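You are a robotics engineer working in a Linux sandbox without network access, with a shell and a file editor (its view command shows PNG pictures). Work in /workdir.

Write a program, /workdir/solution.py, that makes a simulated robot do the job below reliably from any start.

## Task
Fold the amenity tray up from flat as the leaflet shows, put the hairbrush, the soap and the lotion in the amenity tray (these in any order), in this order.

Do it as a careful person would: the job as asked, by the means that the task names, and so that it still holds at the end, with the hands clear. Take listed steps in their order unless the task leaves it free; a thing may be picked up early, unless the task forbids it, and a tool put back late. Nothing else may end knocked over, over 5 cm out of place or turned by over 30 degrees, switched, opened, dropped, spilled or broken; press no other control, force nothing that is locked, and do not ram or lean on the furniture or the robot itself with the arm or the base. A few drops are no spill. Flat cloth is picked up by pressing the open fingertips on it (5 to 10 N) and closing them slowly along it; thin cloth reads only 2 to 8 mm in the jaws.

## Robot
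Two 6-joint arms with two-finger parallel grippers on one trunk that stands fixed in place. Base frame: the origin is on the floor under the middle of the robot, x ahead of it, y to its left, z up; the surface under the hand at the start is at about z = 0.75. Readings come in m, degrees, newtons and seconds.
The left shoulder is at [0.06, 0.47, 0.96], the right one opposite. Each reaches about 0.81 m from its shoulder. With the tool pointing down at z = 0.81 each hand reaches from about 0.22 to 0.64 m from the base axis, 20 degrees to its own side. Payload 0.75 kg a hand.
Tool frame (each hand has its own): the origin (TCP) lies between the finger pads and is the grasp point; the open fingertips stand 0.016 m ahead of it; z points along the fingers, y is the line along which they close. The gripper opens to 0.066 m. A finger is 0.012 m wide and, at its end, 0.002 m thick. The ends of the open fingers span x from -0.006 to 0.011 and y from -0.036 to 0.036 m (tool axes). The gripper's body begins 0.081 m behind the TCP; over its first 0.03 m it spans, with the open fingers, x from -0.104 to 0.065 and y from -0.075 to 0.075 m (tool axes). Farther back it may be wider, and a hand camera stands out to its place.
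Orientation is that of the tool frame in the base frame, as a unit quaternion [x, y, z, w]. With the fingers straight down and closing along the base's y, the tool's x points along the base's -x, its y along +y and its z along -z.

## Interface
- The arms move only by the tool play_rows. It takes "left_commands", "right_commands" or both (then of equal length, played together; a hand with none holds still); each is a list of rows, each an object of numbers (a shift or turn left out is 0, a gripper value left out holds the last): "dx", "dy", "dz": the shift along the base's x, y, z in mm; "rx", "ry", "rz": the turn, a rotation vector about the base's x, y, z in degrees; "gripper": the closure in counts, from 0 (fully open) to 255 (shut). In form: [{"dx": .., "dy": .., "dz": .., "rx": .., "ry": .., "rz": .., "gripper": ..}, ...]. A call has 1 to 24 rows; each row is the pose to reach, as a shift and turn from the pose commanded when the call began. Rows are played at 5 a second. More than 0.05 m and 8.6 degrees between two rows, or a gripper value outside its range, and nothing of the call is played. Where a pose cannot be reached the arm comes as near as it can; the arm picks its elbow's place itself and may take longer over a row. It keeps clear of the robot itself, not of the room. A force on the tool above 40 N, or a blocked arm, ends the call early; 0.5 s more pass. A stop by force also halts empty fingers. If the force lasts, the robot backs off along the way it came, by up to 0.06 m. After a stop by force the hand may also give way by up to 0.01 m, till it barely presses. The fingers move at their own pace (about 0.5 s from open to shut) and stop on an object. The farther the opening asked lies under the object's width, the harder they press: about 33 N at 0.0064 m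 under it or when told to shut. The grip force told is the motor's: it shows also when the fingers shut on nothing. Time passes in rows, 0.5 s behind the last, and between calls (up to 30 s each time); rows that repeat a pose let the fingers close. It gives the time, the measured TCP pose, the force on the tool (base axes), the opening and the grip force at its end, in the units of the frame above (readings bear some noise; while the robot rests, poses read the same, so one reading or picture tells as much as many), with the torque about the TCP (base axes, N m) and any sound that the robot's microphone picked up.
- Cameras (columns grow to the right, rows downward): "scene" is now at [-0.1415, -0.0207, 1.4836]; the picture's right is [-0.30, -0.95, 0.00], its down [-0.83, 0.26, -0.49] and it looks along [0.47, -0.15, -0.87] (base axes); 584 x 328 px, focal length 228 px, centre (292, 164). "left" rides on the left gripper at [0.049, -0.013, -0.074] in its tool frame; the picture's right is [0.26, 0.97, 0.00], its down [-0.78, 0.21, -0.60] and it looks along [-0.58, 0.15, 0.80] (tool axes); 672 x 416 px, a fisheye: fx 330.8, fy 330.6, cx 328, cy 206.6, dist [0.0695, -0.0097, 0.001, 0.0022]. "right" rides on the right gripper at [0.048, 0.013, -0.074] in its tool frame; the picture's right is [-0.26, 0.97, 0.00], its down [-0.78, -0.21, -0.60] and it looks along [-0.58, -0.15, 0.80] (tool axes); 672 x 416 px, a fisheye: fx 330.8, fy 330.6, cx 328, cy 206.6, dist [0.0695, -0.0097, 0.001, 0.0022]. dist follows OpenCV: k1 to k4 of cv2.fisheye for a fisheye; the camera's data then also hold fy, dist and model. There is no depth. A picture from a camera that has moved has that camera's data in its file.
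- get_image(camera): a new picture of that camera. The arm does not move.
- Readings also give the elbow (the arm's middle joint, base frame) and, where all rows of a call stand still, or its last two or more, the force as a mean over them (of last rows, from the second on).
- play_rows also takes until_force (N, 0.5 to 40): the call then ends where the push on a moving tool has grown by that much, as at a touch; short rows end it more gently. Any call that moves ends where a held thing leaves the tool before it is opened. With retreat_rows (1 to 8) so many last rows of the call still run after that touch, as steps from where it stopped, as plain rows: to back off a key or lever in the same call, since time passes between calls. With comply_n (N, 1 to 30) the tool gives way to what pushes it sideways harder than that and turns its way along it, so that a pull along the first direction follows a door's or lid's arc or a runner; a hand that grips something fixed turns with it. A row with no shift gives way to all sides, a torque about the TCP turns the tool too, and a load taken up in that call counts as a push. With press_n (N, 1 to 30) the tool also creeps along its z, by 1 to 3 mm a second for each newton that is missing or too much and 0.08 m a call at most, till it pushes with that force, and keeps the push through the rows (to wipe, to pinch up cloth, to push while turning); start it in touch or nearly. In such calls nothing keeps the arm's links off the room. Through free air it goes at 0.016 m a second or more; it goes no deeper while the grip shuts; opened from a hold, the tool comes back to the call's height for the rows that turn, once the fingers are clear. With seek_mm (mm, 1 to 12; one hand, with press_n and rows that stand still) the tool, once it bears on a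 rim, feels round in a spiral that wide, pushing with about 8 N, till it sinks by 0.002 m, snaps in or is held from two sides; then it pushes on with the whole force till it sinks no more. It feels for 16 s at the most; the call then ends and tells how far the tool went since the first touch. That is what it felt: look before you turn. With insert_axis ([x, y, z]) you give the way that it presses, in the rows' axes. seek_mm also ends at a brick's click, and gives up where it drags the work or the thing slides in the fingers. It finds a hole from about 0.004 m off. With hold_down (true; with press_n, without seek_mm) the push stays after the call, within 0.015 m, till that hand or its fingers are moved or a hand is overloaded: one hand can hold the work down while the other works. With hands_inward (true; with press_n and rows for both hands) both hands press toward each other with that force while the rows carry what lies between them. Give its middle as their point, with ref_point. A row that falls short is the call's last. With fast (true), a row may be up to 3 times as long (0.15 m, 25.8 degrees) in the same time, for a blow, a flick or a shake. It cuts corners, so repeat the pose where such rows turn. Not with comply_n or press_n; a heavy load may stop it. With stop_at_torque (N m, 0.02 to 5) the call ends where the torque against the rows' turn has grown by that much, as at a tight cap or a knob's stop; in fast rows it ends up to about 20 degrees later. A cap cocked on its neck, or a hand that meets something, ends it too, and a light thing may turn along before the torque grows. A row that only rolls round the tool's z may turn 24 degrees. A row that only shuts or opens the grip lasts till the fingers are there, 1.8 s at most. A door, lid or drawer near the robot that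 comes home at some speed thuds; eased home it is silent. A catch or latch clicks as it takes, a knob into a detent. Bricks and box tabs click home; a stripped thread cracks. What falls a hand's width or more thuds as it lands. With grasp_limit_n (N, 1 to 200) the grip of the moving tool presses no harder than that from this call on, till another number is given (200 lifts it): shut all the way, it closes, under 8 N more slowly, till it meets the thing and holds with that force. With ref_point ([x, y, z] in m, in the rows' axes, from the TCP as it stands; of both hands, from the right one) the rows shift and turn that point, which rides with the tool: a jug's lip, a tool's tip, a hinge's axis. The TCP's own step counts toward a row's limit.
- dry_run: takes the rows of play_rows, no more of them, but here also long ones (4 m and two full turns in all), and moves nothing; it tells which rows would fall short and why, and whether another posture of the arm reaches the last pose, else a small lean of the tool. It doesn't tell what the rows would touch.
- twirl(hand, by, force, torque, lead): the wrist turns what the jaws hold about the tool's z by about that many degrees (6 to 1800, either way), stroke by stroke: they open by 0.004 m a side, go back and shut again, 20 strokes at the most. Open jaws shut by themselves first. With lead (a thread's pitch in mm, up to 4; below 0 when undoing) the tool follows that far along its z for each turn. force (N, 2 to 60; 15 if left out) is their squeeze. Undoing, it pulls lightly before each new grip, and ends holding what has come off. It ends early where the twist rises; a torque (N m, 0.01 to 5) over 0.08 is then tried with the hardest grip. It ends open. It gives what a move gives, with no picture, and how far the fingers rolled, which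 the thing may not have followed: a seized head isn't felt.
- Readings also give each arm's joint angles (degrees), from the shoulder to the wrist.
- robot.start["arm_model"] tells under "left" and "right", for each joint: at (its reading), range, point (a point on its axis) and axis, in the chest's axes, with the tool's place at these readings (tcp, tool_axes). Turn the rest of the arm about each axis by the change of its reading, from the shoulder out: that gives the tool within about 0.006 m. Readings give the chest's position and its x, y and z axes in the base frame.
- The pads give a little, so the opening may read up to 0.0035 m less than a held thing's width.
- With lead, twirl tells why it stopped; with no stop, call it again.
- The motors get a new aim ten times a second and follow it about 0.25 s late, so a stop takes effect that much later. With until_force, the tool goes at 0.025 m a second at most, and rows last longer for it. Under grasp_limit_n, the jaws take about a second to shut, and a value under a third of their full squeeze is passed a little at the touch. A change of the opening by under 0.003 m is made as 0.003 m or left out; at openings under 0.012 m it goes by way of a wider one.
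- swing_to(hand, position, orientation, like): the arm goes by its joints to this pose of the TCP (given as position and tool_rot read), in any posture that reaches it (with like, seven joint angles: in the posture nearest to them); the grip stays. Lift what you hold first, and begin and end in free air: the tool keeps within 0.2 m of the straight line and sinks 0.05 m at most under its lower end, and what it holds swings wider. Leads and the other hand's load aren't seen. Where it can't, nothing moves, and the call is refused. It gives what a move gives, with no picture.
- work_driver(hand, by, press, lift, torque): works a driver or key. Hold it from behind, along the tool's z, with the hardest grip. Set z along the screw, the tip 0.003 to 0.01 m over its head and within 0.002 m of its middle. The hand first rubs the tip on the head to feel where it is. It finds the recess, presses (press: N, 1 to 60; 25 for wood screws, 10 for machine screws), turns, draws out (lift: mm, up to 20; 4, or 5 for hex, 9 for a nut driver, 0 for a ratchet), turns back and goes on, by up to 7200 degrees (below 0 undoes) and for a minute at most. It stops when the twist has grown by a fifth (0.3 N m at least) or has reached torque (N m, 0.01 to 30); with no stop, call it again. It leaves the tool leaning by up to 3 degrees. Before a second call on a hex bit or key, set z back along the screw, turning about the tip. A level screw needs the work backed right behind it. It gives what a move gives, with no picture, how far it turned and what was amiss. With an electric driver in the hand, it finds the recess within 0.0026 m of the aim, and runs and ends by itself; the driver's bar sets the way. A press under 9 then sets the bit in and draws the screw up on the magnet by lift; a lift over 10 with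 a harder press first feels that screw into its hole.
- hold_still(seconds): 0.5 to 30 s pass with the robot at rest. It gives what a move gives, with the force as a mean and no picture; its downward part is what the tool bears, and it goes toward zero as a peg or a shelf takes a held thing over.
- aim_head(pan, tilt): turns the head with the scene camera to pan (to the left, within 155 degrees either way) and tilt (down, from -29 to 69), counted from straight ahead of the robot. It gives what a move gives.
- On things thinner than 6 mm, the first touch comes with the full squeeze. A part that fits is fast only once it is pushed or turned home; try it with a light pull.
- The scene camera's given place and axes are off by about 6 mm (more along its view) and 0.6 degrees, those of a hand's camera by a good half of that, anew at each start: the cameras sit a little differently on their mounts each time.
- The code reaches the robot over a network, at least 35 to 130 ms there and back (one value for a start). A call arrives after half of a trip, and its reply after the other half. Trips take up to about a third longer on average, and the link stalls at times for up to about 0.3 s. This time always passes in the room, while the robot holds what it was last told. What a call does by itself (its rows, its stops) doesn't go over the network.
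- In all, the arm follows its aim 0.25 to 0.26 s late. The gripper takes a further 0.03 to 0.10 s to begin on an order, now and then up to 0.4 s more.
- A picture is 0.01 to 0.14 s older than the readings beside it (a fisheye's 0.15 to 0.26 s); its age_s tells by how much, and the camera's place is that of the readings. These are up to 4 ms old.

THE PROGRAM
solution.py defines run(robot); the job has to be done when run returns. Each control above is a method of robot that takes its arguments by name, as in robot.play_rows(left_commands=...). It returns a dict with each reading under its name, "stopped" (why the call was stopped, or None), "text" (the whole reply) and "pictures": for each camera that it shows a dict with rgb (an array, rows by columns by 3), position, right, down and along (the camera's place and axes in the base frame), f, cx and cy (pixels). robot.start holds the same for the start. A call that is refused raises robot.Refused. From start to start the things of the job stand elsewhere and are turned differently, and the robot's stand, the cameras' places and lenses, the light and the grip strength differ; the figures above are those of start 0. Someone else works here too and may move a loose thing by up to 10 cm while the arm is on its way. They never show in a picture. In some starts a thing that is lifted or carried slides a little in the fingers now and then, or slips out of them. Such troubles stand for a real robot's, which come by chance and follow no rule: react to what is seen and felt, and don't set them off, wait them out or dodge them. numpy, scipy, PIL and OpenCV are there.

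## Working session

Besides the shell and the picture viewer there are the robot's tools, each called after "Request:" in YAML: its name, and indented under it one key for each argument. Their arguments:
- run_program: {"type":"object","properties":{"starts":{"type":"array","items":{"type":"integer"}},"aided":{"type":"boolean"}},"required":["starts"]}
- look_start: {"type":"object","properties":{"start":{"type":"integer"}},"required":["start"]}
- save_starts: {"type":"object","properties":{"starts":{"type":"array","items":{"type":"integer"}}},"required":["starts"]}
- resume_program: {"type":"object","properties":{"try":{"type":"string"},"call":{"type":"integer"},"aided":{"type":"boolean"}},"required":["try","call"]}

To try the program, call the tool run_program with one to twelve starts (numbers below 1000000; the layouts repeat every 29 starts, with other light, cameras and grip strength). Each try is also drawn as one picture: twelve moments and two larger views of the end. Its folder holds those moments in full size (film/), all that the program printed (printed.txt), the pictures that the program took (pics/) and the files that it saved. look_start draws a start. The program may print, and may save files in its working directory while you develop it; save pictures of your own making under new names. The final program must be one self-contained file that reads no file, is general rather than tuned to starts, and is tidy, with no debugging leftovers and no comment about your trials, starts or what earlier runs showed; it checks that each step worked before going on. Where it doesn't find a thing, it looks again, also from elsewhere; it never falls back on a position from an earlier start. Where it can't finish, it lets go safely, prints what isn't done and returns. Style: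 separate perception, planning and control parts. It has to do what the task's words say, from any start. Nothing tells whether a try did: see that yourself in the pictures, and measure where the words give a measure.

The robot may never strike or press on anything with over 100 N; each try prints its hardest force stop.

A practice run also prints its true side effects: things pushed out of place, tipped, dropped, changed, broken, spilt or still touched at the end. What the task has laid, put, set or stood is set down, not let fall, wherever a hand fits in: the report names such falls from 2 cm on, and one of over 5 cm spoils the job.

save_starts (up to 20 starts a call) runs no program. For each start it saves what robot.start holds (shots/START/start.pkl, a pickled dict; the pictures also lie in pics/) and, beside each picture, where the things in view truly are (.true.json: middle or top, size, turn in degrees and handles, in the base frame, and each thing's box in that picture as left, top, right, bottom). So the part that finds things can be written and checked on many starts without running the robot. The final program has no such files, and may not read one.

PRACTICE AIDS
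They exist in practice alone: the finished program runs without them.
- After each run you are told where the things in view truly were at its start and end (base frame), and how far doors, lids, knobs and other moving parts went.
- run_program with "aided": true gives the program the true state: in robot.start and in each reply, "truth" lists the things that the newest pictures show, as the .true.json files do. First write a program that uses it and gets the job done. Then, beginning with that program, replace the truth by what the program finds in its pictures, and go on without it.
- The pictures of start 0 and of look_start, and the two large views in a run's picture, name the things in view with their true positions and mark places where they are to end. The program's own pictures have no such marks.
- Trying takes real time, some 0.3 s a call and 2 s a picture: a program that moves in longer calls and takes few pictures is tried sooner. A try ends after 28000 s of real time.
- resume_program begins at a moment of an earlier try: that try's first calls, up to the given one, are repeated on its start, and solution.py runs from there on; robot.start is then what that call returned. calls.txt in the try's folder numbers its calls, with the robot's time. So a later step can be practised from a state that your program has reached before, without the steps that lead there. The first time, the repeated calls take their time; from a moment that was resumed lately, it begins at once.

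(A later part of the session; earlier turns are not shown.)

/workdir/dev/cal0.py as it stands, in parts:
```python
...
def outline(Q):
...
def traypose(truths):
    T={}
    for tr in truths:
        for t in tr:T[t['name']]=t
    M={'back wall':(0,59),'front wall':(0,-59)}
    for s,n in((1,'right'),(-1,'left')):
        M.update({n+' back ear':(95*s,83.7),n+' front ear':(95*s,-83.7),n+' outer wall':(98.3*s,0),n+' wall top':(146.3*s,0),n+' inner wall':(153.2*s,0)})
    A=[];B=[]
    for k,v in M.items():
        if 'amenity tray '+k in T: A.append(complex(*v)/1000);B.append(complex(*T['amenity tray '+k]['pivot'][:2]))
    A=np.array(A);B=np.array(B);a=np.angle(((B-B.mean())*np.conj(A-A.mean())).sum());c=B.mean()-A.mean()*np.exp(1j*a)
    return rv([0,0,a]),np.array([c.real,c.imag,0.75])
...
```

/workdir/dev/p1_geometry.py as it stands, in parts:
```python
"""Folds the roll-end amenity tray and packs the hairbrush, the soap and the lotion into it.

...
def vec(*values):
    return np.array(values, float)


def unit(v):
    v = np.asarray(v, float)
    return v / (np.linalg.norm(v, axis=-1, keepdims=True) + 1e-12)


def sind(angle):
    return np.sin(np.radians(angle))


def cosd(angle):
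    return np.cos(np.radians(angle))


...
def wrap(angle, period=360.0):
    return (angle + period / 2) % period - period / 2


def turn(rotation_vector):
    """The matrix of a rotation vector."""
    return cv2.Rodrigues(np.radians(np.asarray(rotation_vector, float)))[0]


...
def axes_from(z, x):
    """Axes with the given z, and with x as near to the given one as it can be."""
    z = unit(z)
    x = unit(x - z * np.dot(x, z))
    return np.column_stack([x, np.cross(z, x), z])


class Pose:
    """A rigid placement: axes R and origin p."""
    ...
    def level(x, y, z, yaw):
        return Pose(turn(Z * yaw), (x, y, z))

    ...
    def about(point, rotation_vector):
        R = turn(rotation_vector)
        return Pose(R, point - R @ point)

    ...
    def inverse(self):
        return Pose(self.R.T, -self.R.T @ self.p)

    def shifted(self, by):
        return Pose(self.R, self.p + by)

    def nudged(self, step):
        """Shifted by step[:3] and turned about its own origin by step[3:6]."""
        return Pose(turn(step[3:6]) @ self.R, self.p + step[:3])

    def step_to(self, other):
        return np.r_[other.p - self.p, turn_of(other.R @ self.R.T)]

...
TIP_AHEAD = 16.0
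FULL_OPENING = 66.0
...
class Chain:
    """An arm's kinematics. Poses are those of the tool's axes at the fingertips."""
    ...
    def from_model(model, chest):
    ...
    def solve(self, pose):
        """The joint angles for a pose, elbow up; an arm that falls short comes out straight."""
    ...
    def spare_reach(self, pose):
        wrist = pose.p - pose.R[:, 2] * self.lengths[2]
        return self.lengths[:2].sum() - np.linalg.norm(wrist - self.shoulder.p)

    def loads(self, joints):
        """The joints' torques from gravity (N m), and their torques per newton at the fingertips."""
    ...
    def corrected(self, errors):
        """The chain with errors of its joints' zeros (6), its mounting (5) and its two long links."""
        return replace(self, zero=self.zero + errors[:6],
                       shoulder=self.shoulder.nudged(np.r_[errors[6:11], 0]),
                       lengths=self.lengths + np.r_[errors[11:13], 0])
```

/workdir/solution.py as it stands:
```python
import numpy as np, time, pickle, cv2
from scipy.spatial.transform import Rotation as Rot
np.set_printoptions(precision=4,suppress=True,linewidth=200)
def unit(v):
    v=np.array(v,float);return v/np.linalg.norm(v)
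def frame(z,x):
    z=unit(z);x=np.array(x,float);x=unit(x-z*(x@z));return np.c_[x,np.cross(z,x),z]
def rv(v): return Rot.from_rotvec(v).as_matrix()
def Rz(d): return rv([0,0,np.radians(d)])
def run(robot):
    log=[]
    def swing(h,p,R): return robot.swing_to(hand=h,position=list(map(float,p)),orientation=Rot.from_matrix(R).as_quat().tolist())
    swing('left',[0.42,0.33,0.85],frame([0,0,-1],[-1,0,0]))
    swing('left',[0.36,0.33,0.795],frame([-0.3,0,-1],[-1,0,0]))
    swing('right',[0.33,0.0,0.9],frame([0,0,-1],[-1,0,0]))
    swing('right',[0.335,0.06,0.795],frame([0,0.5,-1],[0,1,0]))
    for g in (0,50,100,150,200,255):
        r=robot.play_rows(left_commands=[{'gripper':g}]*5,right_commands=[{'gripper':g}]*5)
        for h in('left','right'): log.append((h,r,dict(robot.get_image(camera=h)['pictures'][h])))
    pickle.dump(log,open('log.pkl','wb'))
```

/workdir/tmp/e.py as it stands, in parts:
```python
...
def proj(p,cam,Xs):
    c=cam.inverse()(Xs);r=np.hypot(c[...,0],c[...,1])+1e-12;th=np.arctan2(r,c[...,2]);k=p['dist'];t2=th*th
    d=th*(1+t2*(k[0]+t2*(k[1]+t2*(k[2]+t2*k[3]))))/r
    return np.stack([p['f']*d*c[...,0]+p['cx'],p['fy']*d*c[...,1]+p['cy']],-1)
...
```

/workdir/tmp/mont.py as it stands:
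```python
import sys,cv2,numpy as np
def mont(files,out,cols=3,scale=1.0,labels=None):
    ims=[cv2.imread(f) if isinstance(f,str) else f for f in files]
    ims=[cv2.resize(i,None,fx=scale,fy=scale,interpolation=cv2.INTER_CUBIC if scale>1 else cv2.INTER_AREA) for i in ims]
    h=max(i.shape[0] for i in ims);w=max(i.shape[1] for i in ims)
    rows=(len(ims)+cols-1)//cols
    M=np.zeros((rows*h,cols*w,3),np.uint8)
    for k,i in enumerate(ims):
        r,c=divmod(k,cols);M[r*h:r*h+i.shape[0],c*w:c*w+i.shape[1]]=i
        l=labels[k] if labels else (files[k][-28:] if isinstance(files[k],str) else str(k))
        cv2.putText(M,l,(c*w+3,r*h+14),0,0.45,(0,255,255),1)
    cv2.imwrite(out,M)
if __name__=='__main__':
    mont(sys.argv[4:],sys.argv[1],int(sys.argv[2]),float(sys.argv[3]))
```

```bash
cd /workdir
cat > tmp/f.py <<'E'
exec(open('tmp/e.py').read().split("if __name__")[0])
M=pickle.load(open('tmp/mounts.pkl','rb'));log=pickle.load(open('runs/006_start22/log.pkl','rb'))
mount=Pose(*M[22,'left'])
data=[]
for h,r,p in log:
    if h!='left' or r['left_gripper_width']<0.005:continue
    g=cv2.resize(p['rgb'][...,1].astype(np.float32),None,fx=4,fy=4,interpolation=cv2.INTER_CUBIC)
    k=np.ones((21,21),np.uint8);hi=cv2.dilate(cv2.blur(g,(5,5)),k);lo=cv2.erode(cv2.blur(g,(5,5)),k);tb=np.median(g[:300,1000:2000])
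    m=np.where((hi>0.7*tb)&(lo<0.55*tb),g<(hi+lo)/2,g<0.6*tb).astype(np.uint8)
    c=np.vstack([c[::3,0] for c in cv2.findContours(m,cv2.RETR_EXTERNAL,cv2.CHAIN_APPROX_NONE)[0]]);data.append((r['left_gripper_width']*500,p,(c+0.5)/4-0.5))
from scipy.spatial import cKDTree
def lines(x):
    xa,xb,z,y0,t,xc,yc,xd,yd=x[:9]
    return [((xa,y0+t,z),(xc,yc,-40),.08,.9),((xa,y0,z),(xb,y0,z),.2,.8),((xb,y0,z),(xd,yd,-55),.05,.95)]
def pts(x,w,p):
    cam=Pose(turn(Z*x[9]))@mount;U=[];Nn=[]
    for s in(1,-1):
        for a,b,u0,u1 in lines(x):
            a=np.array(a);b=np.array(b);P=(a+np.linspace(u0,u1,12)[:,None]*(b-a)+[0,w,0])*[1,s,1]+[0,x[10],0];u=proj(p,cam,P);t=unit(np.gradient(u,axis=0));U.append(u);Nn.append(t[:,::-1]*[1,-1])
    return np.vstack(U),np.vstack(Nn)
x=np.array([6,-4,0,0,1,15,14,-25,3,0,0.])
for it in range(25):
    tg=[]
    for w,p,c in data:
        u,n=pts(x,w,p);tg.append((c[cKDTree(c).query(u)[1]],n))
    o=least_squares(lambda x:np.concatenate([((pts(x,w,p)[0]-m)*n).sum(1) for (w,p,c),(m,n) in zip(data,tg)]),x,loss='soft_l1',f_scale=.5);x=o.x
print(x,np.median(abs(o.fun)),o.fun.std())
ims=[]
for w,p,c in data[::3]:
    im=cv2.resize(p['rgb'][...,::-1],None,fx=1.5,fy=1.5)
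    for u in pts(x,w,p)[0]:cv2.circle(im,tuple((u*1.5+.25).round().astype(int)),1,(0,0,255))
    cam=Pose(turn(Z*x[9]))@mount
    for s in(1,-1):
      for P,col in (((20,19,-55),(0,255,0)),((20,3,-55),(0,255,0)),((27,20,-67),(0,255,255)),((27,4,-67),(0,255,255))):cv2.circle(im,tuple((proj(p,cam,(np.array(P)+[0,w,0])*[1,s,1])*1.5).astype(int)),3,col)
    ims.append(im[150:])
cv2.imwrite('tmp/m.png',np.vstack(ims))
E
python3 tmp/f.py
```

```text
[  8.11  -1.67   0.49   0.05   2.01  16.38  19.55 -21.63   5.57  -0.1    0.11] 0.12824034843678433 0.22290019473163786
```

View /workdir/tmp/m.png

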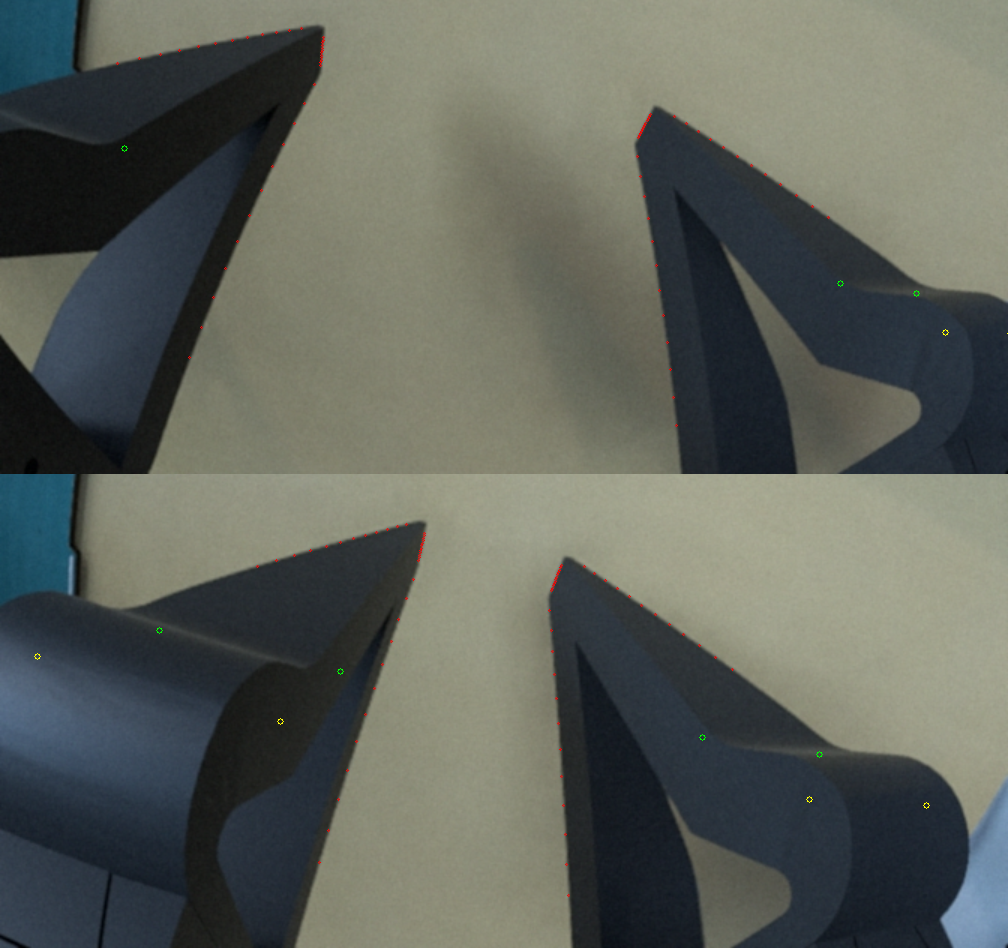

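```bash
cd /workdir
cat >> dev/p1_geometry.py <<'E'
SAG_PER_NM = vec(0, 0.158, 0.160, 0.75, 0.5, 0)
GIVE_PER_NM = vec(0.17, 0.165, 0.165, 0.72, 0.72, 0.72)
FRICTION = vec(0.19, 0.16, 0.37, 0.16, 0.09, 0.29)
FRICTION_PER_NM = vec(0, 0.076, 0.02, 0, 0, 0)

# A finger in the fingertips' frame; its y counts from half the opening.
TIP_FROM, TIP_TO, TIP_THICKNESS = -1.7, 8.1, 2.0
FINGER_EDGES = [((8.1, 2.05, 0), (16.4, 19.55, -40.5), 0.08, 0.9),
                ((8.1, 0.05, 0), (-1.7, 0.05, 0), 0.25, 0.75),
                ((-1.7, 0.05, 0), (-21.6, 5.6, -55.5), 0.05, 0.95)]
FINGER_SECTIONS = [(0, -1.7, 8.1, 0, 2), (-40, -16, 16.4, 4, 19.5), (-52, -21, 19.5, 4, 22),
                   (-62, -24, 30, 2, 22), (-74, -27, 31, 2, 22)]


def box_corners(xs, ys, zs):
    return np.array(list(itertools.product(xs, ys, zs)), float)


def finger_pieces(opening):
    """The corners of the convex pieces that make up both fingers."""
    rings = [box_corners((x0, x1), (y0 + opening / 2, y1 + opening / 2), (z,))
             for z, x0, x1, y0, y1 in FINGER_SECTIONS]
    return [np.vstack(pair) * (1, side, 1) for side in (1, -1) for pair in zip(rings, rings[1:])]


E
cat > dev/p2_tray.py <<'E'
# ======================================================================================
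# Model of the tray
# ======================================================================================
# Its frame lies on the table under the middle of its floor, with x along its length.

CARD = 3.0
WALL_HINGE, WALL_EDGE = 59.0, 107.2
EAR_HINGE, EAR_EDGE = 95.0, 150.3
OUTER_HINGE, TOP_HINGE, INNER_HINGE, INNER_EDGE = 98.3, 146.3, 153.2, 199.8
SIDES = (1, -1)


@dataclass
class Panel:
    parent: object
    hinge: np.ndarray
    outward: np.ndarray
    outline: np.ndarray


def blank_panels():
    """The panels of the flat blank, each after the one that it hangs on."""
    def mirrored(half):
        return np.array(half + [(x, -y) for x, y in half[::-1]])

    def hinge(x, y):
        return vec(x, y, CARD / 2)

    wall = np.array([(-EAR_HINGE, WALL_HINGE), (-EAR_HINGE, WALL_EDGE),
                     (EAR_HINGE, WALL_EDGE), (EAR_HINGE, WALL_HINGE)])
    ear = np.array([(EAR_HINGE, 63), (EAR_HINGE, 105.2), (125.1, 103.3),
                    (EAR_EDGE, 89.3), (EAR_EDGE, 67), (144, 63)])
    outer = mirrored([(OUTER_HINGE, 60.3), (142, 60.3), (TOP_HINGE, 56.7)])
    top = mirrored([(TOP_HINGE, 56.7), (INNER_HINGE, 56.3)])
    inner = mirrored([(INNER_HINGE, 56.3), (INNER_EDGE, 53.4)])
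    panels = {"floor": Panel(None, None, None, mirrored([(-OUTER_HINGE, WALL_HINGE), (OUTER_HINGE, WALL_HINGE)]))}
    for side in SIDES:
        panels["wall", side] = Panel("floor", hinge(0, side * WALL_HINGE), side * Y, wall * (1, side))
        for end in SIDES:
            panels["ear", end, side] = Panel(("wall", side), hinge(end * EAR_HINGE, 0), end * X, ear * (end, side))
    for end in SIDES:
        panels["outer", end] = Panel("floor", hinge(end * OUTER_HINGE, 0), end * X, outer * (end, 1))
        panels["top", end] = Panel(("outer", end), hinge(end * TOP_HINGE, 0), end * X, top * (end, 1))
        panels["inner", end] = Panel(("top", end), hinge(end * INNER_HINGE, 0), end * X, inner * (end, 1))
    return panels


PANELS = blank_panels()
CREASES = list(PANELS)[1:]


def rim_samples():
    """Points along the panels' cut edges: panel, place, the edge's outward normal, the face's normal."""
    samples = []
    for index, panel in enumerate(PANELS.values()):
        middle = panel.outline.mean(axis=0)
        for a, b in zip(panel.outline, np.roll(panel.outline, -1, axis=0)):
            length, along = np.linalg.norm(b - a), unit(b - a)
            normal = vec(-along[1], along[0])
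            normal *= np.sign(normal @ (a - middle))
            for x, y in a + np.arange(4, length - 3.5, 3.0)[:, None] * along:
                if not (abs(x) > INNER_EDGE - 1 and 17 < abs(y) < 46):
                    samples += [(index, x, y, 0, *normal, 0, -1), (index, x, y, CARD, *normal, 0, 1)]
    table = np.array(samples)
    return table[:, 0].astype(int), table[:, 1:4], table[:, 4:7], table[:, 7:8] * Z


RIM_PANEL, RIM_PLACE, RIM_OUTWARD, RIM_FACE = rim_samples()


@dataclass
class Tray:
    """Where the tray lies and how far each crease is folded."""
    pose: Pose
    folds: dict = field(default_factory=lambda: dict.fromkeys(CREASES, 0.0))

    def panel_poses(self):
        poses = {"floor": self.pose}
        for name in CREASES:
            panel = PANELS[name]
            axis = vec(panel.outward[1], -panel.outward[0], 0)
            poses[name] = poses[panel.parent] @ Pose.about(panel.hinge, axis * self.folds[name])
        return poses

    def prisms(self):
        """The corners of each panel in the base frame: those of its lower face, then of its upper one."""
        return {name: pose([(x, y, z) for z in (0, CARD) for x, y in PANELS[name].outline])
                for name, pose in self.panel_poses().items()}

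    def rims(self, which=slice(None)):
        """Places, edge normals and face normals of the rim samples in the base frame."""
        poses = self.panel_poses().values()
        R = np.array([pose.R for pose in poses])[RIM_PANEL[which]]
        p = np.array([pose.p for pose in poses])[RIM_PANEL[which]]
        place, outward, face = (np.einsum("nij,nj->ni", R, v[which]) for v in (RIM_PLACE, RIM_OUTWARD, RIM_FACE))
        return place + p, outward, face

    def with_folds(self, changes):
        return Tray(self.pose, {**self.folds, **changes})

    def slid(self, dx, dy, dyaw):
        return Tray(self.pose.nudged(vec(dx, dy, 0, 0, 0, dyaw)), self.folds)


E
cat > dev/p3_perception.py <<'E'
# ======================================================================================
# Perception
# ======================================================================================

def reported_camera(picture):
    axes = np.column_stack([picture["right"], picture["down"], picture["along"]])
    return Pose(Rotation.from_matrix(axes).as_matrix(), np.array(picture["position"]) * 1000)


def sample(image, pixels, outside=np.nan):
    return map_coordinates(image, [pixels[..., 1], pixels[..., 0]], order=1, cval=outside, output=float)


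class View:
    """A picture with its lens, its camera's pose and the parts of it that the robot hides."""

    def __init__(self, picture, camera):
        self.rgb = np.asarray(picture["rgb"])
        self.camera = camera
        self.focal = vec(picture["f"], picture.get("fy", picture["f"]))
        self.centre = vec(picture["cx"], picture["cy"])
        self.fisheye = np.array(picture["dist"]) if picture.get("model") == "fisheye" else None
        self.hidden = np.zeros(self.rgb.shape[:2], np.uint8)
        self.smooth = cv2.GaussianBlur(self.rgb.astype(np.float32), (0, 0), 0.7)
        red, green, blue = np.moveaxis(self.smooth + 6, 2, 0)
        self.teal = np.log((green + blue) / (2 * red))

    def radius_of(self, angle):
        if self.fisheye is None:
            return np.tan(np.minimum(angle, 1.45))
        return angle * np.polyval([*self.fisheye[::-1], 1], np.minimum(angle, 1.6) ** 2)

    def project(self, points, camera=None):
        camera = camera or self.camera
        local = (points - camera.p) @ camera.R
        off_axis = np.hypot(local[..., 0], local[..., 1]) + 1e-9
        scale = self.radius_of(np.arctan2(off_axis, local[..., 2])) / off_axis
        return local[..., :2] * scale[..., None] * self.focal + self.centre

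    def paint(self, mask, solids, camera=None):
        """Draws convex solids, each given by its corners, into a mask."""
        for corners in solids:
            halfway = (corners[:, None] + corners[None]).reshape(-1, 3) / 2
            pixels = np.clip(self.project(halfway, camera), -3000, 3000)
            cv2.fillConvexPoly(mask, cv2.convexHull(np.round(pixels * 8).astype(np.int32)), 1, shift=3)
        return mask

    def hide(self, solids, margin):
        mask = self.paint(np.zeros_like(self.hidden), solids)
        self.hidden |= cv2.dilate(mask, np.ones((2 * margin + 1,) * 2, np.uint8))


def image_normals(view, camera, points, along, outward):
    """Pixels of edge points and the edges' normals there, which point to the outward side."""
    pixels = view.project(points, camera)
    normals = unit(view.project(points + 0.1 * along, camera) - pixels)[:, ::-1] * (1, -1)
    side = np.sum((view.project(points + 0.1 * outward, camera) - pixels) * normals, axis=1)
    return pixels, normals * np.where(side < 0, -1, 1)[:, None]


def find_steps(channel, pixels, normals, reach, plausible):
    """Looks along each normal for a rise in a channel; gives where it is, and whether there is one.

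    plausible(inner, outer) tells which pairs of pixels have the right colours for the edge's two sides.
    """
    span = 12
    offsets = np.arange(-reach - 3, reach + 3.1, 0.5)
    lines = pixels[:, None] + normals[:, None] * offsets[:, None]
    values = sample(channel, lines)
    rise = np.nan_to_num(values[:, 8:-4] - values[:, 4:-8]) * plausible(lines[:, :-span], lines[:, span:])
    rise *= 1 - 0.5 * np.abs(offsets[6:-6]) / reach
    best = rise.argmax(axis=1)
    profile = np.take_along_axis(values, best[:, None] + np.arange(span + 1), axis=1)
    low, high = profile[:, :2].mean(axis=1), profile[:, -2:].mean(axis=1)
    share = (profile - low[:, None]) / np.maximum(high - low, 1)[:, None]
    offset = offsets[best + span] - 0.5 * (share.sum(axis=1) - 0.5)
    found = (rise.max(axis=1) > 3) & np.isfinite(offset)
    return pixels + normals * np.nan_to_num(offset)[:, None], found


@dataclass
class Edges:
    """Model points matched with edges in a picture."""
    which: np.ndarray
    pixels: np.ndarray
    normals: np.ndarray
    expected: int

    def misfit(self, pixels):
        return np.sum((pixels - self.pixels) * self.normals, axis=1)


def match_outline(view, tray, reach, camera=None):
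    """Matches the tray's silhouette with the borders of the teal card in a picture."""
    camera = camera or view.camera
    place, outward, face = tray.rims()
    to_camera = camera.p - place
    contour = np.sum(outward * to_camera, axis=1) * np.sum(face * to_camera, axis=1) < 0
    pixels, normals = image_normals(view, camera, place, np.cross(face, outward), outward + face)
    covered = view.paint(view.hidden.copy(), tray.prisms().values(), camera)
    for distance in (3, 5, 8):
        contour &= sample(covered, pixels + distance * normals, 1) < 0.5
    which = np.flatnonzero(contour & (sample(view.hidden, pixels - 3 * normals, 1) < 0.5))
    red = view.smooth[..., 0]

    def plausible(inner, outer):
        card, beyond = sample(view.teal, inner), sample(view.teal, outer)
        return ((card > 0.3) & (card - beyond > 0.35) & (beyond < 0.3)
                & (sample(red, outer) > 1.8 * sample(red, inner)) & (sample(view.hidden, outer, 1) < 0.5))

    matched, found = find_steps(red, pixels[which], normals[which], reach, plausible)
    return Edges(which[found], matched[found], normals[which][found], len(which))


def robust_fit(misfit, start, spread, scale):
    """Minimises a robust misfit with a prior round zero; gives the result and the data's information."""
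    x = np.array(start, float)
    for _ in range(3):
        residual = misfit(x)
        J = np.column_stack([(misfit(x + step) - residual) / 0.01 for step in 0.01 * np.eye(len(x))])
        step = np.zeros_like(x)
        for _ in range(8):
            weight = 1 / (scale ** 2 + (residual + J @ step) ** 2)
            information = J.T @ (J * weight[:, None])
            step = -np.linalg.solve(information + np.diag(spread ** -2.0), J.T @ (residual * weight) + x / spread ** 2)
        x += step
    return x, information


def locate_camera(view, tray):
    """The camera's pose that fits a flat blank's outline, and its covariance; None if too little fits."""
    spread = vec(20, 20, 20, 4, 4, 4)
    x = np.zeros(6)
    for reach in (36, 24, 14, 8, 4, 3):
        edges = match_outline(view, tray, reach, view.camera.nudged(x))
        if len(edges.which) < 40:
            return None
        points = tray.rims(edges.which)[0]

        def misfit(step):
            return edges.misfit(view.project(points, view.camera.nudged(step)))

        x, information = robust_fit(misfit, x, spread, max(0.6, reach / 6))
    if np.sum(np.abs(misfit(x)) < 0.8) < max(40, 0.55 * edges.expected):
        return None
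    return view.camera.nudged(x), np.linalg.inv(information + np.diag(spread ** -2.0))


def finger_samples(opening):
    """Points on the fingers' outlines as their own camera sees them, with directions along and outward."""
    rows = []
    for side, ((a, b, first, last), outward) in itertools.product(SIDES, zip(FINGER_EDGES, (X + Y, Z - Y, -X - Y))):
        a, b = np.array(a), np.array(b)
        for share in np.linspace(first, last, 10):
            rows.append(np.array([a + share * (b - a) + Y * opening / 2, unit(b - a), outward]) * (1, side, 1))
    return np.moveaxis(np.array(rows), 1, 0)


def locate_mount(views, mount, opening):
    """The camera's pose on the gripper, from the outlines of the open fingers, and its covariance."""
    points, along, outward = finger_samples(opening)
    image = np.mean([view.smooth[..., 1] for view in views], axis=0)
    spread = vec(5, 5, 5, 0.5, 0.5, 0.5)
    x = np.zeros(6)

    def plausible(inner, outer):
        return sample(image, outer) > 1.15 * sample(image, inner)

    for reach in (26, 16, 8, 4, 3):
        pixels, normals = image_normals(views[0], mount.nudged(x), points, along, outward)
        matched, found = find_steps(image, pixels, normals, reach, plausible)
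        edges = Edges(np.flatnonzero(found), matched[found], normals[found], len(points))
        x, information = robust_fit(lambda step: edges.misfit(views[0].project(points[found], mount.nudged(step))),
                                    x, spread, max(0.6, reach / 5))
    return mount.nudged(x), np.linalg.inv(information + np.diag(spread ** -2.0))


def whitener(covariance):
    return np.linalg.inv(np.linalg.cholesky(covariance))


@dataclass
class Sighting:
    """A hand camera's pose as measured on the flat blank, which was taken to lie at a given pose."""
    hand: str
    joints: np.ndarray
    lie: int
    blank: Pose
    camera: Pose
    covariance: np.ndarray


CHAIN_SPREAD = vec(2, 2, 2, 3, 2, 3, 2, 2, 1, 0.2, 0.2, 0.7, 0.7)
MOUNT_SPREAD = vec(4, 4, 5, 0.5, 0.5, 0.5)
READING_NOISE = vec(0.35, 0.35, 0.35, 0.08, 0.08, 0.08)


def calibrate(chains, mounts, finger_fits, sightings):
    """Fits the arms' errors, the cameras' mounts and the places where the blank lay to all sightings."""
    hands = sorted({s.hand for s in sightings})
    lies = {s.lie: s.blank for s in sightings}
    spread = np.r_[np.tile(np.r_[CHAIN_SPREAD, MOUNT_SPREAD], len(hands)), np.tile(vec(30, 30, 10), len(lies))]
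    weights = [whitener(s.covariance + np.diag(READING_NOISE ** 2)) for s in sightings]
    finger_weights = {hand: whitener(finger_fits[hand][1] + np.diag(READING_NOISE ** 2) / 4) for hand in hands}

    def unpack(x):
        arms, slides = x[:19 * len(hands)].reshape(-1, 19), x[19 * len(hands):].reshape(-1, 3)
        return ({hand: chains[hand].corrected(e[:13]) for hand, e in zip(hands, arms)},
                {hand: mounts[hand].nudged(e[13:]) for hand, e in zip(hands, arms)},
                {lie: pose.nudged(vec(e[0], e[1], 0, 0, 0, e[2])) for (lie, pose), e in zip(lies.items(), slides)})

    def misfit(x):
        chain, mount, blank = unpack(x)
        parts = [weight @ (chain[s.hand].pose(s.joints) @ mount[s.hand]).step_to(
            blank[s.lie] @ s.blank.inverse() @ s.camera) for s, weight in zip(sightings, weights)]
        parts += [finger_weights[hand] @ mount[hand].step_to(finger_fits[hand][0]) for hand in hands]
        return np.concatenate([*parts, x / spread])

    x = least_squares(misfit, np.zeros(len(spread)), x_scale=spread, max_nfev=5).x
    return unpack(least_squares(misfit, x, x_scale=spread, loss="soft_l1", f_scale=2.5, max_nfev=8).x)


E
cat > dev/p5_control.py <<'E'
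# ======================================================================================
# Control
# ======================================================================================

ROW_KEYS = ("dx", "dy", "dz", "rx", "ry", "rz")
MAX_ROWS = 24
TIP_TO_TCP = Pose(p=(0, 0, -TIP_AHEAD))


class Setback(Exception):
    """A step did not go as planned."""


@dataclass
class Waypoint:
    """A pose of the fingertips, with the opening and the force that they are to exert there."""
    pose: Pose
    opening: float = None
    push: np.ndarray = field(default_factory=lambda: np.zeros(3))


class Arm:
    """One arm's state, and the commands that take it to true poses in spite of sag and friction."""

    def __init__(self, name, start):
        self.name = name
        chest = np.round(start["chest position"], 3)
        self.nominal = self.chain = Chain.from_model(start["arm_model"][name], chest)
        self.read(start)
        self.nominal_mount = self.mount = self.reported.inverse() @ reported_camera(start["pictures"][name])
        self.commanded = self.reported
        self.aim = Waypoint(self.pose, self.opening)
        self.slack = np.zeros(6)

    def read(self, reply):
        R = Rotation.from_quat(reply[self.name + "_tool_rot"]).as_matrix()
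        self.reported = Pose(R, np.array(reply[self.name + "_position"]) * 1000 + TIP_AHEAD * R[:, 2])
        self.joints = self.nominal.solve(self.reported)
        self.opening = reply[self.name + "_gripper_width"] * 1000
        self.force = np.array(reply[self.name + "_wrist_force"])

    @property
    def pose(self):
        return self.chain.pose(self.joints)

    def command_for(self, waypoint):
        """The pose to command for the next waypoint, which becomes the arm's aim."""
        joints = self.chain.solve(waypoint.pose)
        self.slack = np.clip(self.slack + (joints - self.chain.solve(self.aim.pose)) / 0.04, -1, 1)
        self.aim = waypoint
        gravity, per_newton = self.nominal.loads(joints)
        friction = (FRICTION + FRICTION_PER_NM * np.abs(gravity)) * self.slack
        return self.nominal.pose(joints - SAG_PER_NM * gravity + friction + GIVE_PER_NM * (per_newton @ waypoint.push))

    def rows_for(self, waypoints):
        origin = self.commanded @ TIP_TO_TCP
        rows = []
        for waypoint in waypoints:
            self.commanded = self.command_for(waypoint)
            row = dict(zip(ROW_KEYS, map(float, origin.step_to(self.commanded @ TIP_TO_TCP))))
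            row["gripper"] = int(round(255 * np.clip(1 - waypoint.opening / FULL_OPENING, 0, 1)))
            rows.append(row)
        return rows

    def steps_along(self, waypoints, stride):
        """Waypoints no farther apart than the stride, from the present aim on."""
        steps, last = [], self.aim
        for goal in waypoints:
            goal = replace(goal, opening=last.opening if goal.opening is None else goal.opening)
            way = last.pose.step_to(goal.pose)
            count = int(np.ceil(max(np.linalg.norm(way[:3]) / stride, np.linalg.norm(way[3:]) / min(6.0, stride), 1)))
            for share in np.arange(1, count + 1) / count:
                steps.append(Waypoint(last.pose.nudged(way * share), last.opening + share * (goal.opening - last.opening),
                                      last.push + share * (goal.push - last.push)))
            last = goal
        return steps


class Rig:
    """The robot's arms and cameras."""

    def __init__(self, robot):
        self.robot = robot
        self.left, self.right = self.arms = [Arm(name, robot.start) for name in ("left", "right")]
        self.reply = robot.start

    def take(self, reply):
        self.reply = reply
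        for arm in self.arms:
            arm.read(reply)

    def swing(self, arm, pose):
        """Goes to a pose in free air by an absolute command, which makes the commanded pose known."""
        arm.commanded = arm.command_for(Waypoint(pose, arm.aim.opening))
        tcp = arm.commanded @ TIP_TO_TCP
        self.take(self.robot.swing_to(hand=arm.name, position=(tcp.p / 1000).tolist(),
                                      orientation=Rotation.from_matrix(tcp.R).as_quat().tolist()))

    def move(self, arm, *waypoints, stride=20.0):
        self.move_together({arm: waypoints}, stride)

    def move_together(self, paths, stride=20.0):
        steps = {arm: arm.steps_along([w if isinstance(w, Waypoint) else Waypoint(w) for w in path], stride)
                 for arm, path in paths.items()}
        length = max(map(len, steps.values()))
        steps = {arm: path + path[-1:] * (length - len(path)) for arm, path in steps.items()}
        for first in range(0, length, MAX_ROWS):
            rows = {arm.name + "_commands": arm.rows_for(path[first:first + MAX_ROWS]) for arm, path in steps.items()}
            self.take(self.robot.play_rows(**rows))
            if self.reply["stopped"]:
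                raise Setback(self.reply["stopped"])

    def grip(self, arm, opening):
        self.move(arm, *[replace(arm.aim, opening=opening)] * 2)

    def look(self, arm):
        picture = self.robot.get_image(camera=arm.name)["pictures"][arm.name]
        view = View(picture, arm.pose @ arm.mount)
        view.hide([arm.pose(piece) for piece in finger_pieces(arm.opening)], 3)
        return view


E
cat > dev/aid.py <<'E'
# ---------------- dev helpers ----------------
import pickle, base64, zlib, traceback, time
np.set_printoptions(precision=1, suppress=True, linewidth=200)
LOG=[];VIEWS=[];TRUTH={}
def say(*a): LOG.append(' '.join(f'{x:.1f}' if isinstance(x,float) else str(x) for x in a))
TN={('wall',1):'back wall',('wall',-1):'front wall'}
for _e,_n in((1,'right'),(-1,'left')):
    TN.update({('ear',_e,1):_n+' back ear',('ear',_e,-1):_n+' front ear',('outer',_e):_n+' outer wall',('top',_e):_n+' wall top',('inner',_e):_n+' inner wall'})
def true_tray(T,like=None):
    if 'amenity tray' not in T: return None
    t=T['amenity tray'];tray=Tray(Pose.level(t['centre'][0]*1000,t['centre'][1]*1000,750,t['yaw']))
    tray=tray.with_folds({k:T['amenity tray '+n]['now'] if 'amenity tray '+n in T else np.nan for k,n in TN.items()})
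    A=[0j];B=[complex(*t['centre'][:2])*1000];P=Tray(Pose(),{k:np.nan_to_num(v) for k,v in tray.folds.items()}).panel_poses()
    for k,n in TN.items():
        par=PANELS[k].parent;ok=True
        while par!='floor': ok&=np.isfinite(tray.folds[par]);par=PANELS[par].parent
        if 'amenity tray '+n in T and ok:
            A.append(complex(*P[k](PANELS[k].hinge+(Y*83.7*k[2] if k[0]=='ear' else 0))[:2]));B.append(complex(*T['amenity tray '+n]['pivot'][:2])*1000)
    A=np.array(A);B=np.array(B);a=np.angle(((B-B.mean())*np.conj(A-A.mean())).sum()+3000*np.exp(1j*np.radians(t['yaw'])));c=B.mean()-A.mean()*np.exp(1j*a)
    tray.pose=Pose.level(c.real,c.imag,750,np.degrees(a))
    if like is not None and abs(wrap(like.yaw-tray.pose.yaw))>90:
        tray=Tray(tray.pose@Pose.level(0,0,0,180),{k:tray.folds[(k[0],*[-v for v in k[1:]])] for k in CREASES})
    tray.tilt=t.get('tilt');tray.z=t['centre'][2]*1000
    return tray
def show(t):
    if t is None: return 'none'
    f=lambda *k:'%.0f'%t.folds[k]
    return f"[{t.pose.p[0]:.1f} {t.pose.p[1]:.1f} {t.pose.yaw:.1f}{' tilt %s'%t.tilt if getattr(t,'tilt',0) else ''}] W {f('wall',1)},{f('wall',-1)} "+' '.join(f"{'+' if e>0 else '-'}(e {f('ear',e,1)},{f('ear',e,-1)} o {f('outer',e)},{f('top',e)},{f('inner',e)})" for e in SIDES)
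class Spy:
    def __init__(s,robot,n=0): s.r=robot;s.start=robot.start;s.Refused=robot.Refused;s.n=n;s.note(robot.start)
    def note(s,r):
        if r.get('truth') is not None: TRUTH.clear();TRUTH.update({t['name']:t for t in r['truth']})
    def __getattr__(s,k):
        if k.startswith('__'): raise AttributeError(k)
        def f(**kw):
            s.n+=1;r=getattr(s.r,k)(**kw);s.note(r)
            extra=[l for l in r['text'].split('\n') if not l.startswith(('clock','left_','right_','chest','head','left joints','right joints','taken','every row'))]
            if extra: say(f'  #{s.n}',' | '.join(extra)[:260])
            return r
        return f
def snap(rig,cam,tag=''):
    if cam=='scene': p=rig.robot.get_image(camera='scene')['pictures']['scene'];v=View(p,reported_camera(p))
    else: v=rig.look(cam)
    cv2.imwrite(f'v{rig.robot.n:04d}_{tag}.png',v.rgb[...,::-1]);return v
def status(rig,tray,tag,arm=None):
    t=true_tray(TRUTH,tray.pose);s=''
    if arm:
        inv=(t or tray).pose.inverse();s=f' tip {inv(arm.pose((3.2,0,0)))} err {inv.R@(arm.pose.p-arm.aim.pose.p)} F {inv.R@arm.force} w {arm.opening:.1f}'
    say(f'#{rig.robot.n}',tag,show(t)+s);return t
def plain(o):
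    if isinstance(o,dict): return {k:plain(v) for k,v in o.items()}
    if isinstance(o,(list,tuple)): return type(o)(plain(v) for v in o)
    if type(o).__name__ in globals() and hasattr(o,'__dict__'): return {'__c':type(o).__name__,**{k:plain(v) for k,v in vars(o).items() if k not in('robot','smooth','teal')}}
    return o
def fancy(o):
    if isinstance(o,dict):
        d={k:fancy(v) for k,v in o.items()}
        if '__c' in d:
            x=object.__new__(globals()[d.pop('__c')]);x.__dict__.update(d)
            if isinstance(x,Rig): x.arms=[x.left,x.right]
            return x
        return d
    if isinstance(o,(list,tuple)): return type(o)(fancy(v) for v in o)
    return o
def checkpoint(rig,**kw):
    rig.reply={k:v for k,v in rig.reply.items() if k!='pictures'}
    pickle.dump(plain(dict(rig=rig,n=rig.robot.n,**kw)),open(f'cp{rig.robot.n}.pkl','wb'));say('checkpoint',rig.robot.n)
def restore(robot):
    d=fancy(pickle.loads(zlib.decompress(base64.b64decode(STATE))));robot.n=d['n'];d['rig'].robot=robot;return d
def run(robot):
    try: experiment(Spy(robot))
    except Exception: say(traceback.format_exc()[-900:])
    open('log.txt','w').write('\n'.join(LOG)+'\n')
    if VIEWS: pickle.dump(VIEWS,open('views.pkl','wb'))
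def aided_calibration(rig,tray):
    S=[];FF={}
    for arm,s in((rig.left,1),(rig.right,-1)):
        rig.swing(arm,Pose(axes_from(-Z,-X),(290,330*s,990)))
    for arm,s in((rig.left,1),(rig.right,-1)):
        out=unit((tray.pose.p-arm.chain.shoulder.p)*(1,1,0));V=[]
        for roll,lean,side,d in((0,5,0,260),(-70,25,15,230),(-110,35,-20,250),(0,20,25,220),(70,25,-15,230),(110,35,20,250)):
            for extra in range(0,30,3):
                R=axes_from(-Z+out*np.tan(np.radians(lean+extra))+np.cross(Z,out)*np.tan(np.radians(side)),turn(Z*roll)@-out)
                p=Pose(R,tray.pose.p-R@unit(vec(-0.35,0.13*s,0.9))*d-R@arm.mount.p)
                if arm.chain.spare_reach(p)>20:break
            rig.move(arm,p,p);v=rig.look(arm);V.append(v);o=locate_camera(v,tray)
            if o: S.append(Sighting(arm.name,arm.joints,0,tray.pose,*o))
            else: say('no fit',arm.name,roll)
        FF[arm.name]=locate_mount(V,arm.mount,arm.opening)
        rig.move(arm,Pose(axes_from(-Z,-X),(290,250*s,950)))
    t=time.time();ch,mo,lies=calibrate({a.name:a.nominal for a in rig.arms},{a.name:a.nominal_mount for a in rig.arms},FF,S)
    say('calib',time.time()-t,'tray err',tray.pose.step_to(lies[0]))
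    for a in rig.arms:
        a.chain,a.mount=ch[a.name],mo[a.name];a.aim=replace(a.aim,pose=a.pose);say(a.name,a.chain.zero-a.nominal.zero,a.nominal_mount.step_to(a.mount),a.nominal_mount.step_to(FF[a.name][0]))
    return Tray(lies[0])
E
cat > dev/build.py <<'E'
import sys,glob,base64,zlib
src=''.join(open(f).read() for f in sorted(glob.glob('/workdir/dev/p[0-9]*.py')))
if len(sys.argv)>1:
    src+=open('/workdir/dev/aid.py').read()+''.join(open(f'/workdir/dev/{e}.py').read() for e in sys.argv[1].split(','))
    if len(sys.argv)>2: src+='\nSTATE=%r\n'%base64.b64encode(zlib.compress(open(sys.argv[2],'rb').read()))
src=src.rstrip()+'\n'
compile(src,'solution.py','exec');open('/workdir/solution.py','w').write(src)
E
cat > dev/x1.py <<'E'
def experiment(robot):
    rig=Rig(robot);robot.aim_head(pan=8,tilt=55)
    tray=aided_calibration(rig,Tray(true_tray(TRUTH).pose))
    snap(rig,'scene');checkpoint(rig,tray=tray)
    for a,p in((rig.left,(400,260)),(rig.right,(330,-20))):
        P=lambda z:Pose(axes_from(-Z,-X),(*p,750+z))
        rig.move(a,Waypoint(P(60),0),P(20))
        for z in(10,6,4,3,2,1,0,-1,-2,-3,0,2,4,8):
            rig.move(a,P(z),stride=3);say(a.name,z,a.pose.p,a.force)
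        rig.move(a,P(150))
E
python3 dev/build.py x1
```

```text
(no output)
```

Request:
run_program:
  starts: [22]
  aided: true

```text
start 22: the program ran to its end; ended at 93 s after 63 calls; force stops 0; side effects: none; picture: runs/007_start22/film.png
truly, at the start (base frame, m): amenity tray middle [0.337, 0.013, 0.751], turned 85.0 degrees; hairbrush middle [0.303, -0.313, 0.768], turned -116.0 degrees; amenity tray inside top [0.333, 0.013, 0.753], turned 85.0 degrees; soap middle [0.395, -0.314, 0.769], turned -116.0 degrees; lotion middle [0.355, -0.394, 0.795], turned -116.0 degrees; amenity tray front wall middle [0.42, 0.006, 0.751], turned to -0.0 degrees (shut 90.0, open 0.0); amenity tray back wall middle [0.255, 0.02, 0.751], turned to -0.0 degrees (shut 90.0, open 0.0); amenity tray right outer wall middle [0.347, 0.135, 0.751], turned to 0.0 degrees (shut 90.0, open 0.0); amenity tray left outer wall middle [0.328, -0.109, 0.751], turned to 0.0 degrees (shut 90.0, open 0.0); amenity tray right front ear middle [0.429, 0.127, 0.751], turned to 0.0 degrees (shut 90.0, open 0.0); amenity tray right wall top middle [0.349, 0.162, 0.751], turned to -0.0 degrees (shut 90.0, open 0.0); amenity tray left front ear middle [0.409, -0.114, 0.751], turned to -0.0 degrees (shut 90.0, open 0.0); amenity tray right back ear middle [0.266, 0.14, 0.751], turned to -0.0 degrees (shut 90.0, open 0.0); amenity tray left wall top middle [0.325, -0.136, 0.751], turned to -0.0 degrees (shut 90.0, open 0.0); amenity tray left back ear middle [0.246, -0.101, 0.751], turned to 0.0 degrees (shut 90.0, open 0.0); toiletries board middle [0.346, -0.334, 0.754], turned -116.0 degrees
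truly, at the end (base frame, m): amenity tray middle [0.338, 0.014, 0.751], turned 85.0 degrees; hairbrush middle [0.303, -0.313, 0.768], turned -116.0 degrees; amenity tray inside top [0.334, 0.015, 0.753], turned 85.0 degrees; soap middle [0.395, -0.314, 0.769], turned -116.0 degrees; lotion middle [0.355, -0.394, 0.795], turned -116.0 degrees; amenity tray back wall middle [0.255, 0.021, 0.752], turned to 0.0 degrees (shut 90.0, open 0.0); amenity tray left outer wall middle [0.328, -0.108, 0.752], turned to 0.0 degrees (shut 90.0, open 0.0); amenity tray right inner wall middle [0.352, 0.191, 0.752], turned to -0.0 degrees (shut 90.0, open 0.0); amenity tray front wall middle [0.421, 0.008, 0.752], turned to 0.0 degrees (shut 90.0, open 0.0); amenity tray right wall top middle [0.35, 0.164, 0.752], turned to -0.0 degrees (shut 90.0, open 0.0); amenity tray left back ear middle [0.247, -0.099, 0.752], turned to 0.0 degrees (shut 90.0, open 0.0); amenity tray left wall top middle [0.326, -0.135, 0.752], turned to -0.0 degrees (shut 90.0, open 0.0); amenity tray left front ear middle [0.41, -0.112, 0.752], turned to 0.0 degrees (shut 90.0, open 0.0); amenity tray right outer wall middle [0.348, 0.137, 0.752], turned to 0.0 degrees (shut 90.0, open 0.0); amenity tray right front ear middle [0.429, 0.128, 0.752], turned to 0.0 degrees (shut 90.0, open 0.0); amenity tray left inner wall middle [0.324, -0.162, 0.752], turned to -0.0 degrees (shut 90.0, open 0.0)
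truly, parts that move: amenity tray front wall turns from 90 (shut) to 0 (open) degrees: -0 at the start, -0 to -0 on the way, 0 at the end; amenity tray back wall turns from 90 (shut) to 0 (open) degrees: -0 at the start, -0 to -0 on the way, 0 at the end; amenity tray right outer wall turns from 90 (shut) to 0 (open) degrees: 0 at the start, 0 to 0 on the way, 0 at the end; amenity tray left outer wall turns from 90 (shut) to 0 (open) degrees: 0 at the start, 0 to 0 on the way, 0 at the end; amenity tray right front ear turns from 90 (shut) to 0 (open) degrees: 0 at the start, 0 to 0 on the way, 0 at the end; amenity tray right wall top turns from 90 (shut) to 0 (open) degrees: -0 at the start, -0 to -0 on the way, -0 at the end; amenity tray left front ear turns from 90 (shut) to 0 (open) degrees: -0 at the start, -0 to -0 on the way, 0 at the end; amenity tray right back ear turns from 90 (shut) to 0 (open) degrees: -0 at the start, -0 to -0 on the way, 0 at the end
```

```bash
cd /workdir; cat > last.sh <<'E'
#!/bin/bash
d=$(ls -d /workdir/runs/* | tail -1); echo $d; cat $d/log.txt
E
chmod +x last.sh; ./last.sh
```

```text
/workdir/runs/007_start22
  #8 left hand out of reach, approached as far as the arm can: row 8 (row 8: joint 6 at its end (1 is at the shoulder); short by 0.007 m and 3.0 degrees)
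calib 0.5 tray err [ 0.8 -1.   0.   0.   0.   0.3]
left [-0.7 -0.3  0.3  2.3 -0.4 -3.3] [-2.1  1.2  5.1 -0.2 -0.2 -0.2] [-2.2  1.3  5.2 -0.2 -0.3 -0.2]
right [ 0.9  0.4 -0.2 -2.6 -0.1  0.9] [ 0.5  0.2  0.9  0.2 -0.2 -0.1] [ 0.7  0.2  1.   0.2 -0.3 -0.1]
checkpoint 31
left 10 [395.7 255.  762.3] [-0.1  0.4  1.1]
left 6 [395.6 255.4 758.3] [ 0.2 -0.7  1.3]
left 4 [395.8 255.2 757. ] [ 0.8 -0.9  1.3]
left 3 [395.7 255.1 755.4] [ 0.2 -1.3  0.2]
left 2 [395.6 255.1 754.9] [ 0.2 -1.5  1.5]
left 1 [395.6 255.3 753.5] [ 0.4 -1.3  1.4]
left 0 [395.5 255.4 753. ] [0.6 0.2 1.8]
left -1 [395.  255.6 751.9] [0.7 0.4 4.2]
left -2 [395.  255.6 751.9] [0.  0.2 7.2]
left -3 [395.1 255.6 751.9] [-0.8  0.7  8.6]
left 0 [394.  256.2 752.5] [ 2.2 -1.6 -2.2]
left 2 [395.3 255.  754.6] [ 2.7 -1.4 -2.3]
left 4 [394.6 255.2 756. ] [ 1.7 -1.8 -3.1]
left 8 [395.4 255.2 760.9] [ 0.8 -0.9 -1.9]
right 10 [328.7 -21.7 759.5] [-0.3 -2.   1.1]
right 6 [328.7 -21.8 754.1] [-1.4 -2.1  0.6]
right 4 [328.8 -21.3 753.6] [-0.2 -2.5  4.7]
right 3 [328.8 -21.3 753.6] [-0.8 -3.4  5.2]
right 2 [328.8 -21.3 753.6] [-1.3 -2.8  7.3]
right 1 [328.8 -21.3 753.6] [-0.8 -3.7  9.2]
right 0 [328.8 -21.2 753.6] [-2.2 -4.5  7.4]
right -1 [329.  -21.  753.5] [-2.3 -4.5 11.5]
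right -2 [329.1 -20.4 753.1] [-3.1 -3.9 11.3]
right -3 [329.2 -20.3 753.1] [-3.2 -4.8 12.5]
right 0 [329.9 -18.9 753.6] [2.9 3.4 1.7]
right 2 [329.8 -18.9 753.7] [ 2.6  1.7 -1.1]
right 4 [329.  -20.6 753.7] [-0.2  0.9 -1.5]
right 8 [329.9 -19.  759.3] [ 0.6  2.6 -2. ]
```

```bash
cd /workdir; python3 - <<'E'
s=open('dev/p5_control.py').read()
s=s.replace('''    def rows_for(self, waypoints):''','''    def resume_from_readings(self):
        """Estimates the commanded pose after a call that did not reach its last row."""
        self.aim = Waypoint(self.pose, self.aim.opening)
        self.commanded = self.command_for(self.aim)

    def rows_for(self, waypoints):''')
s=s.replace('''                raise Setback(self.reply["stopped"])
''','''                raise Setback(self.reply["stopped"])
            if "out of reach" in self.reply["text"]:
                raise Setback("a pose was out of reach")
''')
open('dev/p5_control.py','w').write(s)
s=open('dev/aid.py').read()
s=s.replace("(-110,35,-20,250)","(-95,35,-20*s,250)").replace("(110,35,20,250)","(95,35,20*s,250)")
open('dev/aid.py','w').write(s)
E
cat > dev/x2.py <<'E'
def experiment(robot):
    rig=Rig(robot);robot.aim_head(pan=8,tilt=55)
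    tray=aided_calibration(rig,Tray(true_tray(TRUTH).pose))
    snap(rig,'scene');checkpoint(rig,tray=tray)
    L=rig.left;T=tray.pose;side=-1;out=side*Y
    def P(A,phi,w):
        d=out*cosd(phi)+Z*sind(phi);z=out*sind(phi)-Z*cosd(phi)
        return T@Pose(axes_from(z,X),A+d*w/2)
    A=out*43.5+Z*3+X*20
    rig.move(L,P(A+Z*60,2,66),P(A+Z*10,2,66));rig.move(L,P(A+Z*3,2,66),stride=3);status(rig,tray,'above',L)
    rig.move(L,Waypoint(P(A,2,66),push=-7*Z),stride=1);snap(rig,'left');status(rig,tray,'down',L)
    L.aim=replace(L.aim,opening=0)
    rig.take(robot.play_rows(left_commands=[{'gripper':255}],grasp_limit_n=4));snap(rig,'left');status(rig,tray,'shut',L);say(rig.reply['left_grasp_force'])
    w=L.opening;A=A+out*(66-w)/2
    if w<45:return
    d=w-48.2
    for phi in range(6,52,4):
        ww=d*cosd(phi)+np.sqrt(48.2**2-(d*sind(phi))**2)
        rig.move(L,Waypoint(P(A,phi,ww),push=-7*Z),stride=1)
        if phi%12==2:snap(rig,'left')
        status(rig,tray,f'phi {phi}',L)
    rig.grip(L,66);rig.move(L,Waypoint(L.aim.pose.shifted(-L.aim.pose.R[:,2]*40)));snap(rig,'left');status(rig,tray,'off',L)
    for k in range(2):rig.take(robot.hold_still(seconds=5));status(rig,tray,'wait')
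E
python3 dev/build.py x2
cat > pics.sh <<'E'
#!/bin/bash
# pics.sh [cols scale glob dir]
d=${4:-$(ls -d /workdir/runs/* | tail -1)}; python3 /workdir/tmp/mont.py /workdir/tmp/m.png ${1:-3} ${2:-0.7} $(eval ls $d/${3:-v*.png})
E
chmod +x pics.sh
```

```text
(no output)
```

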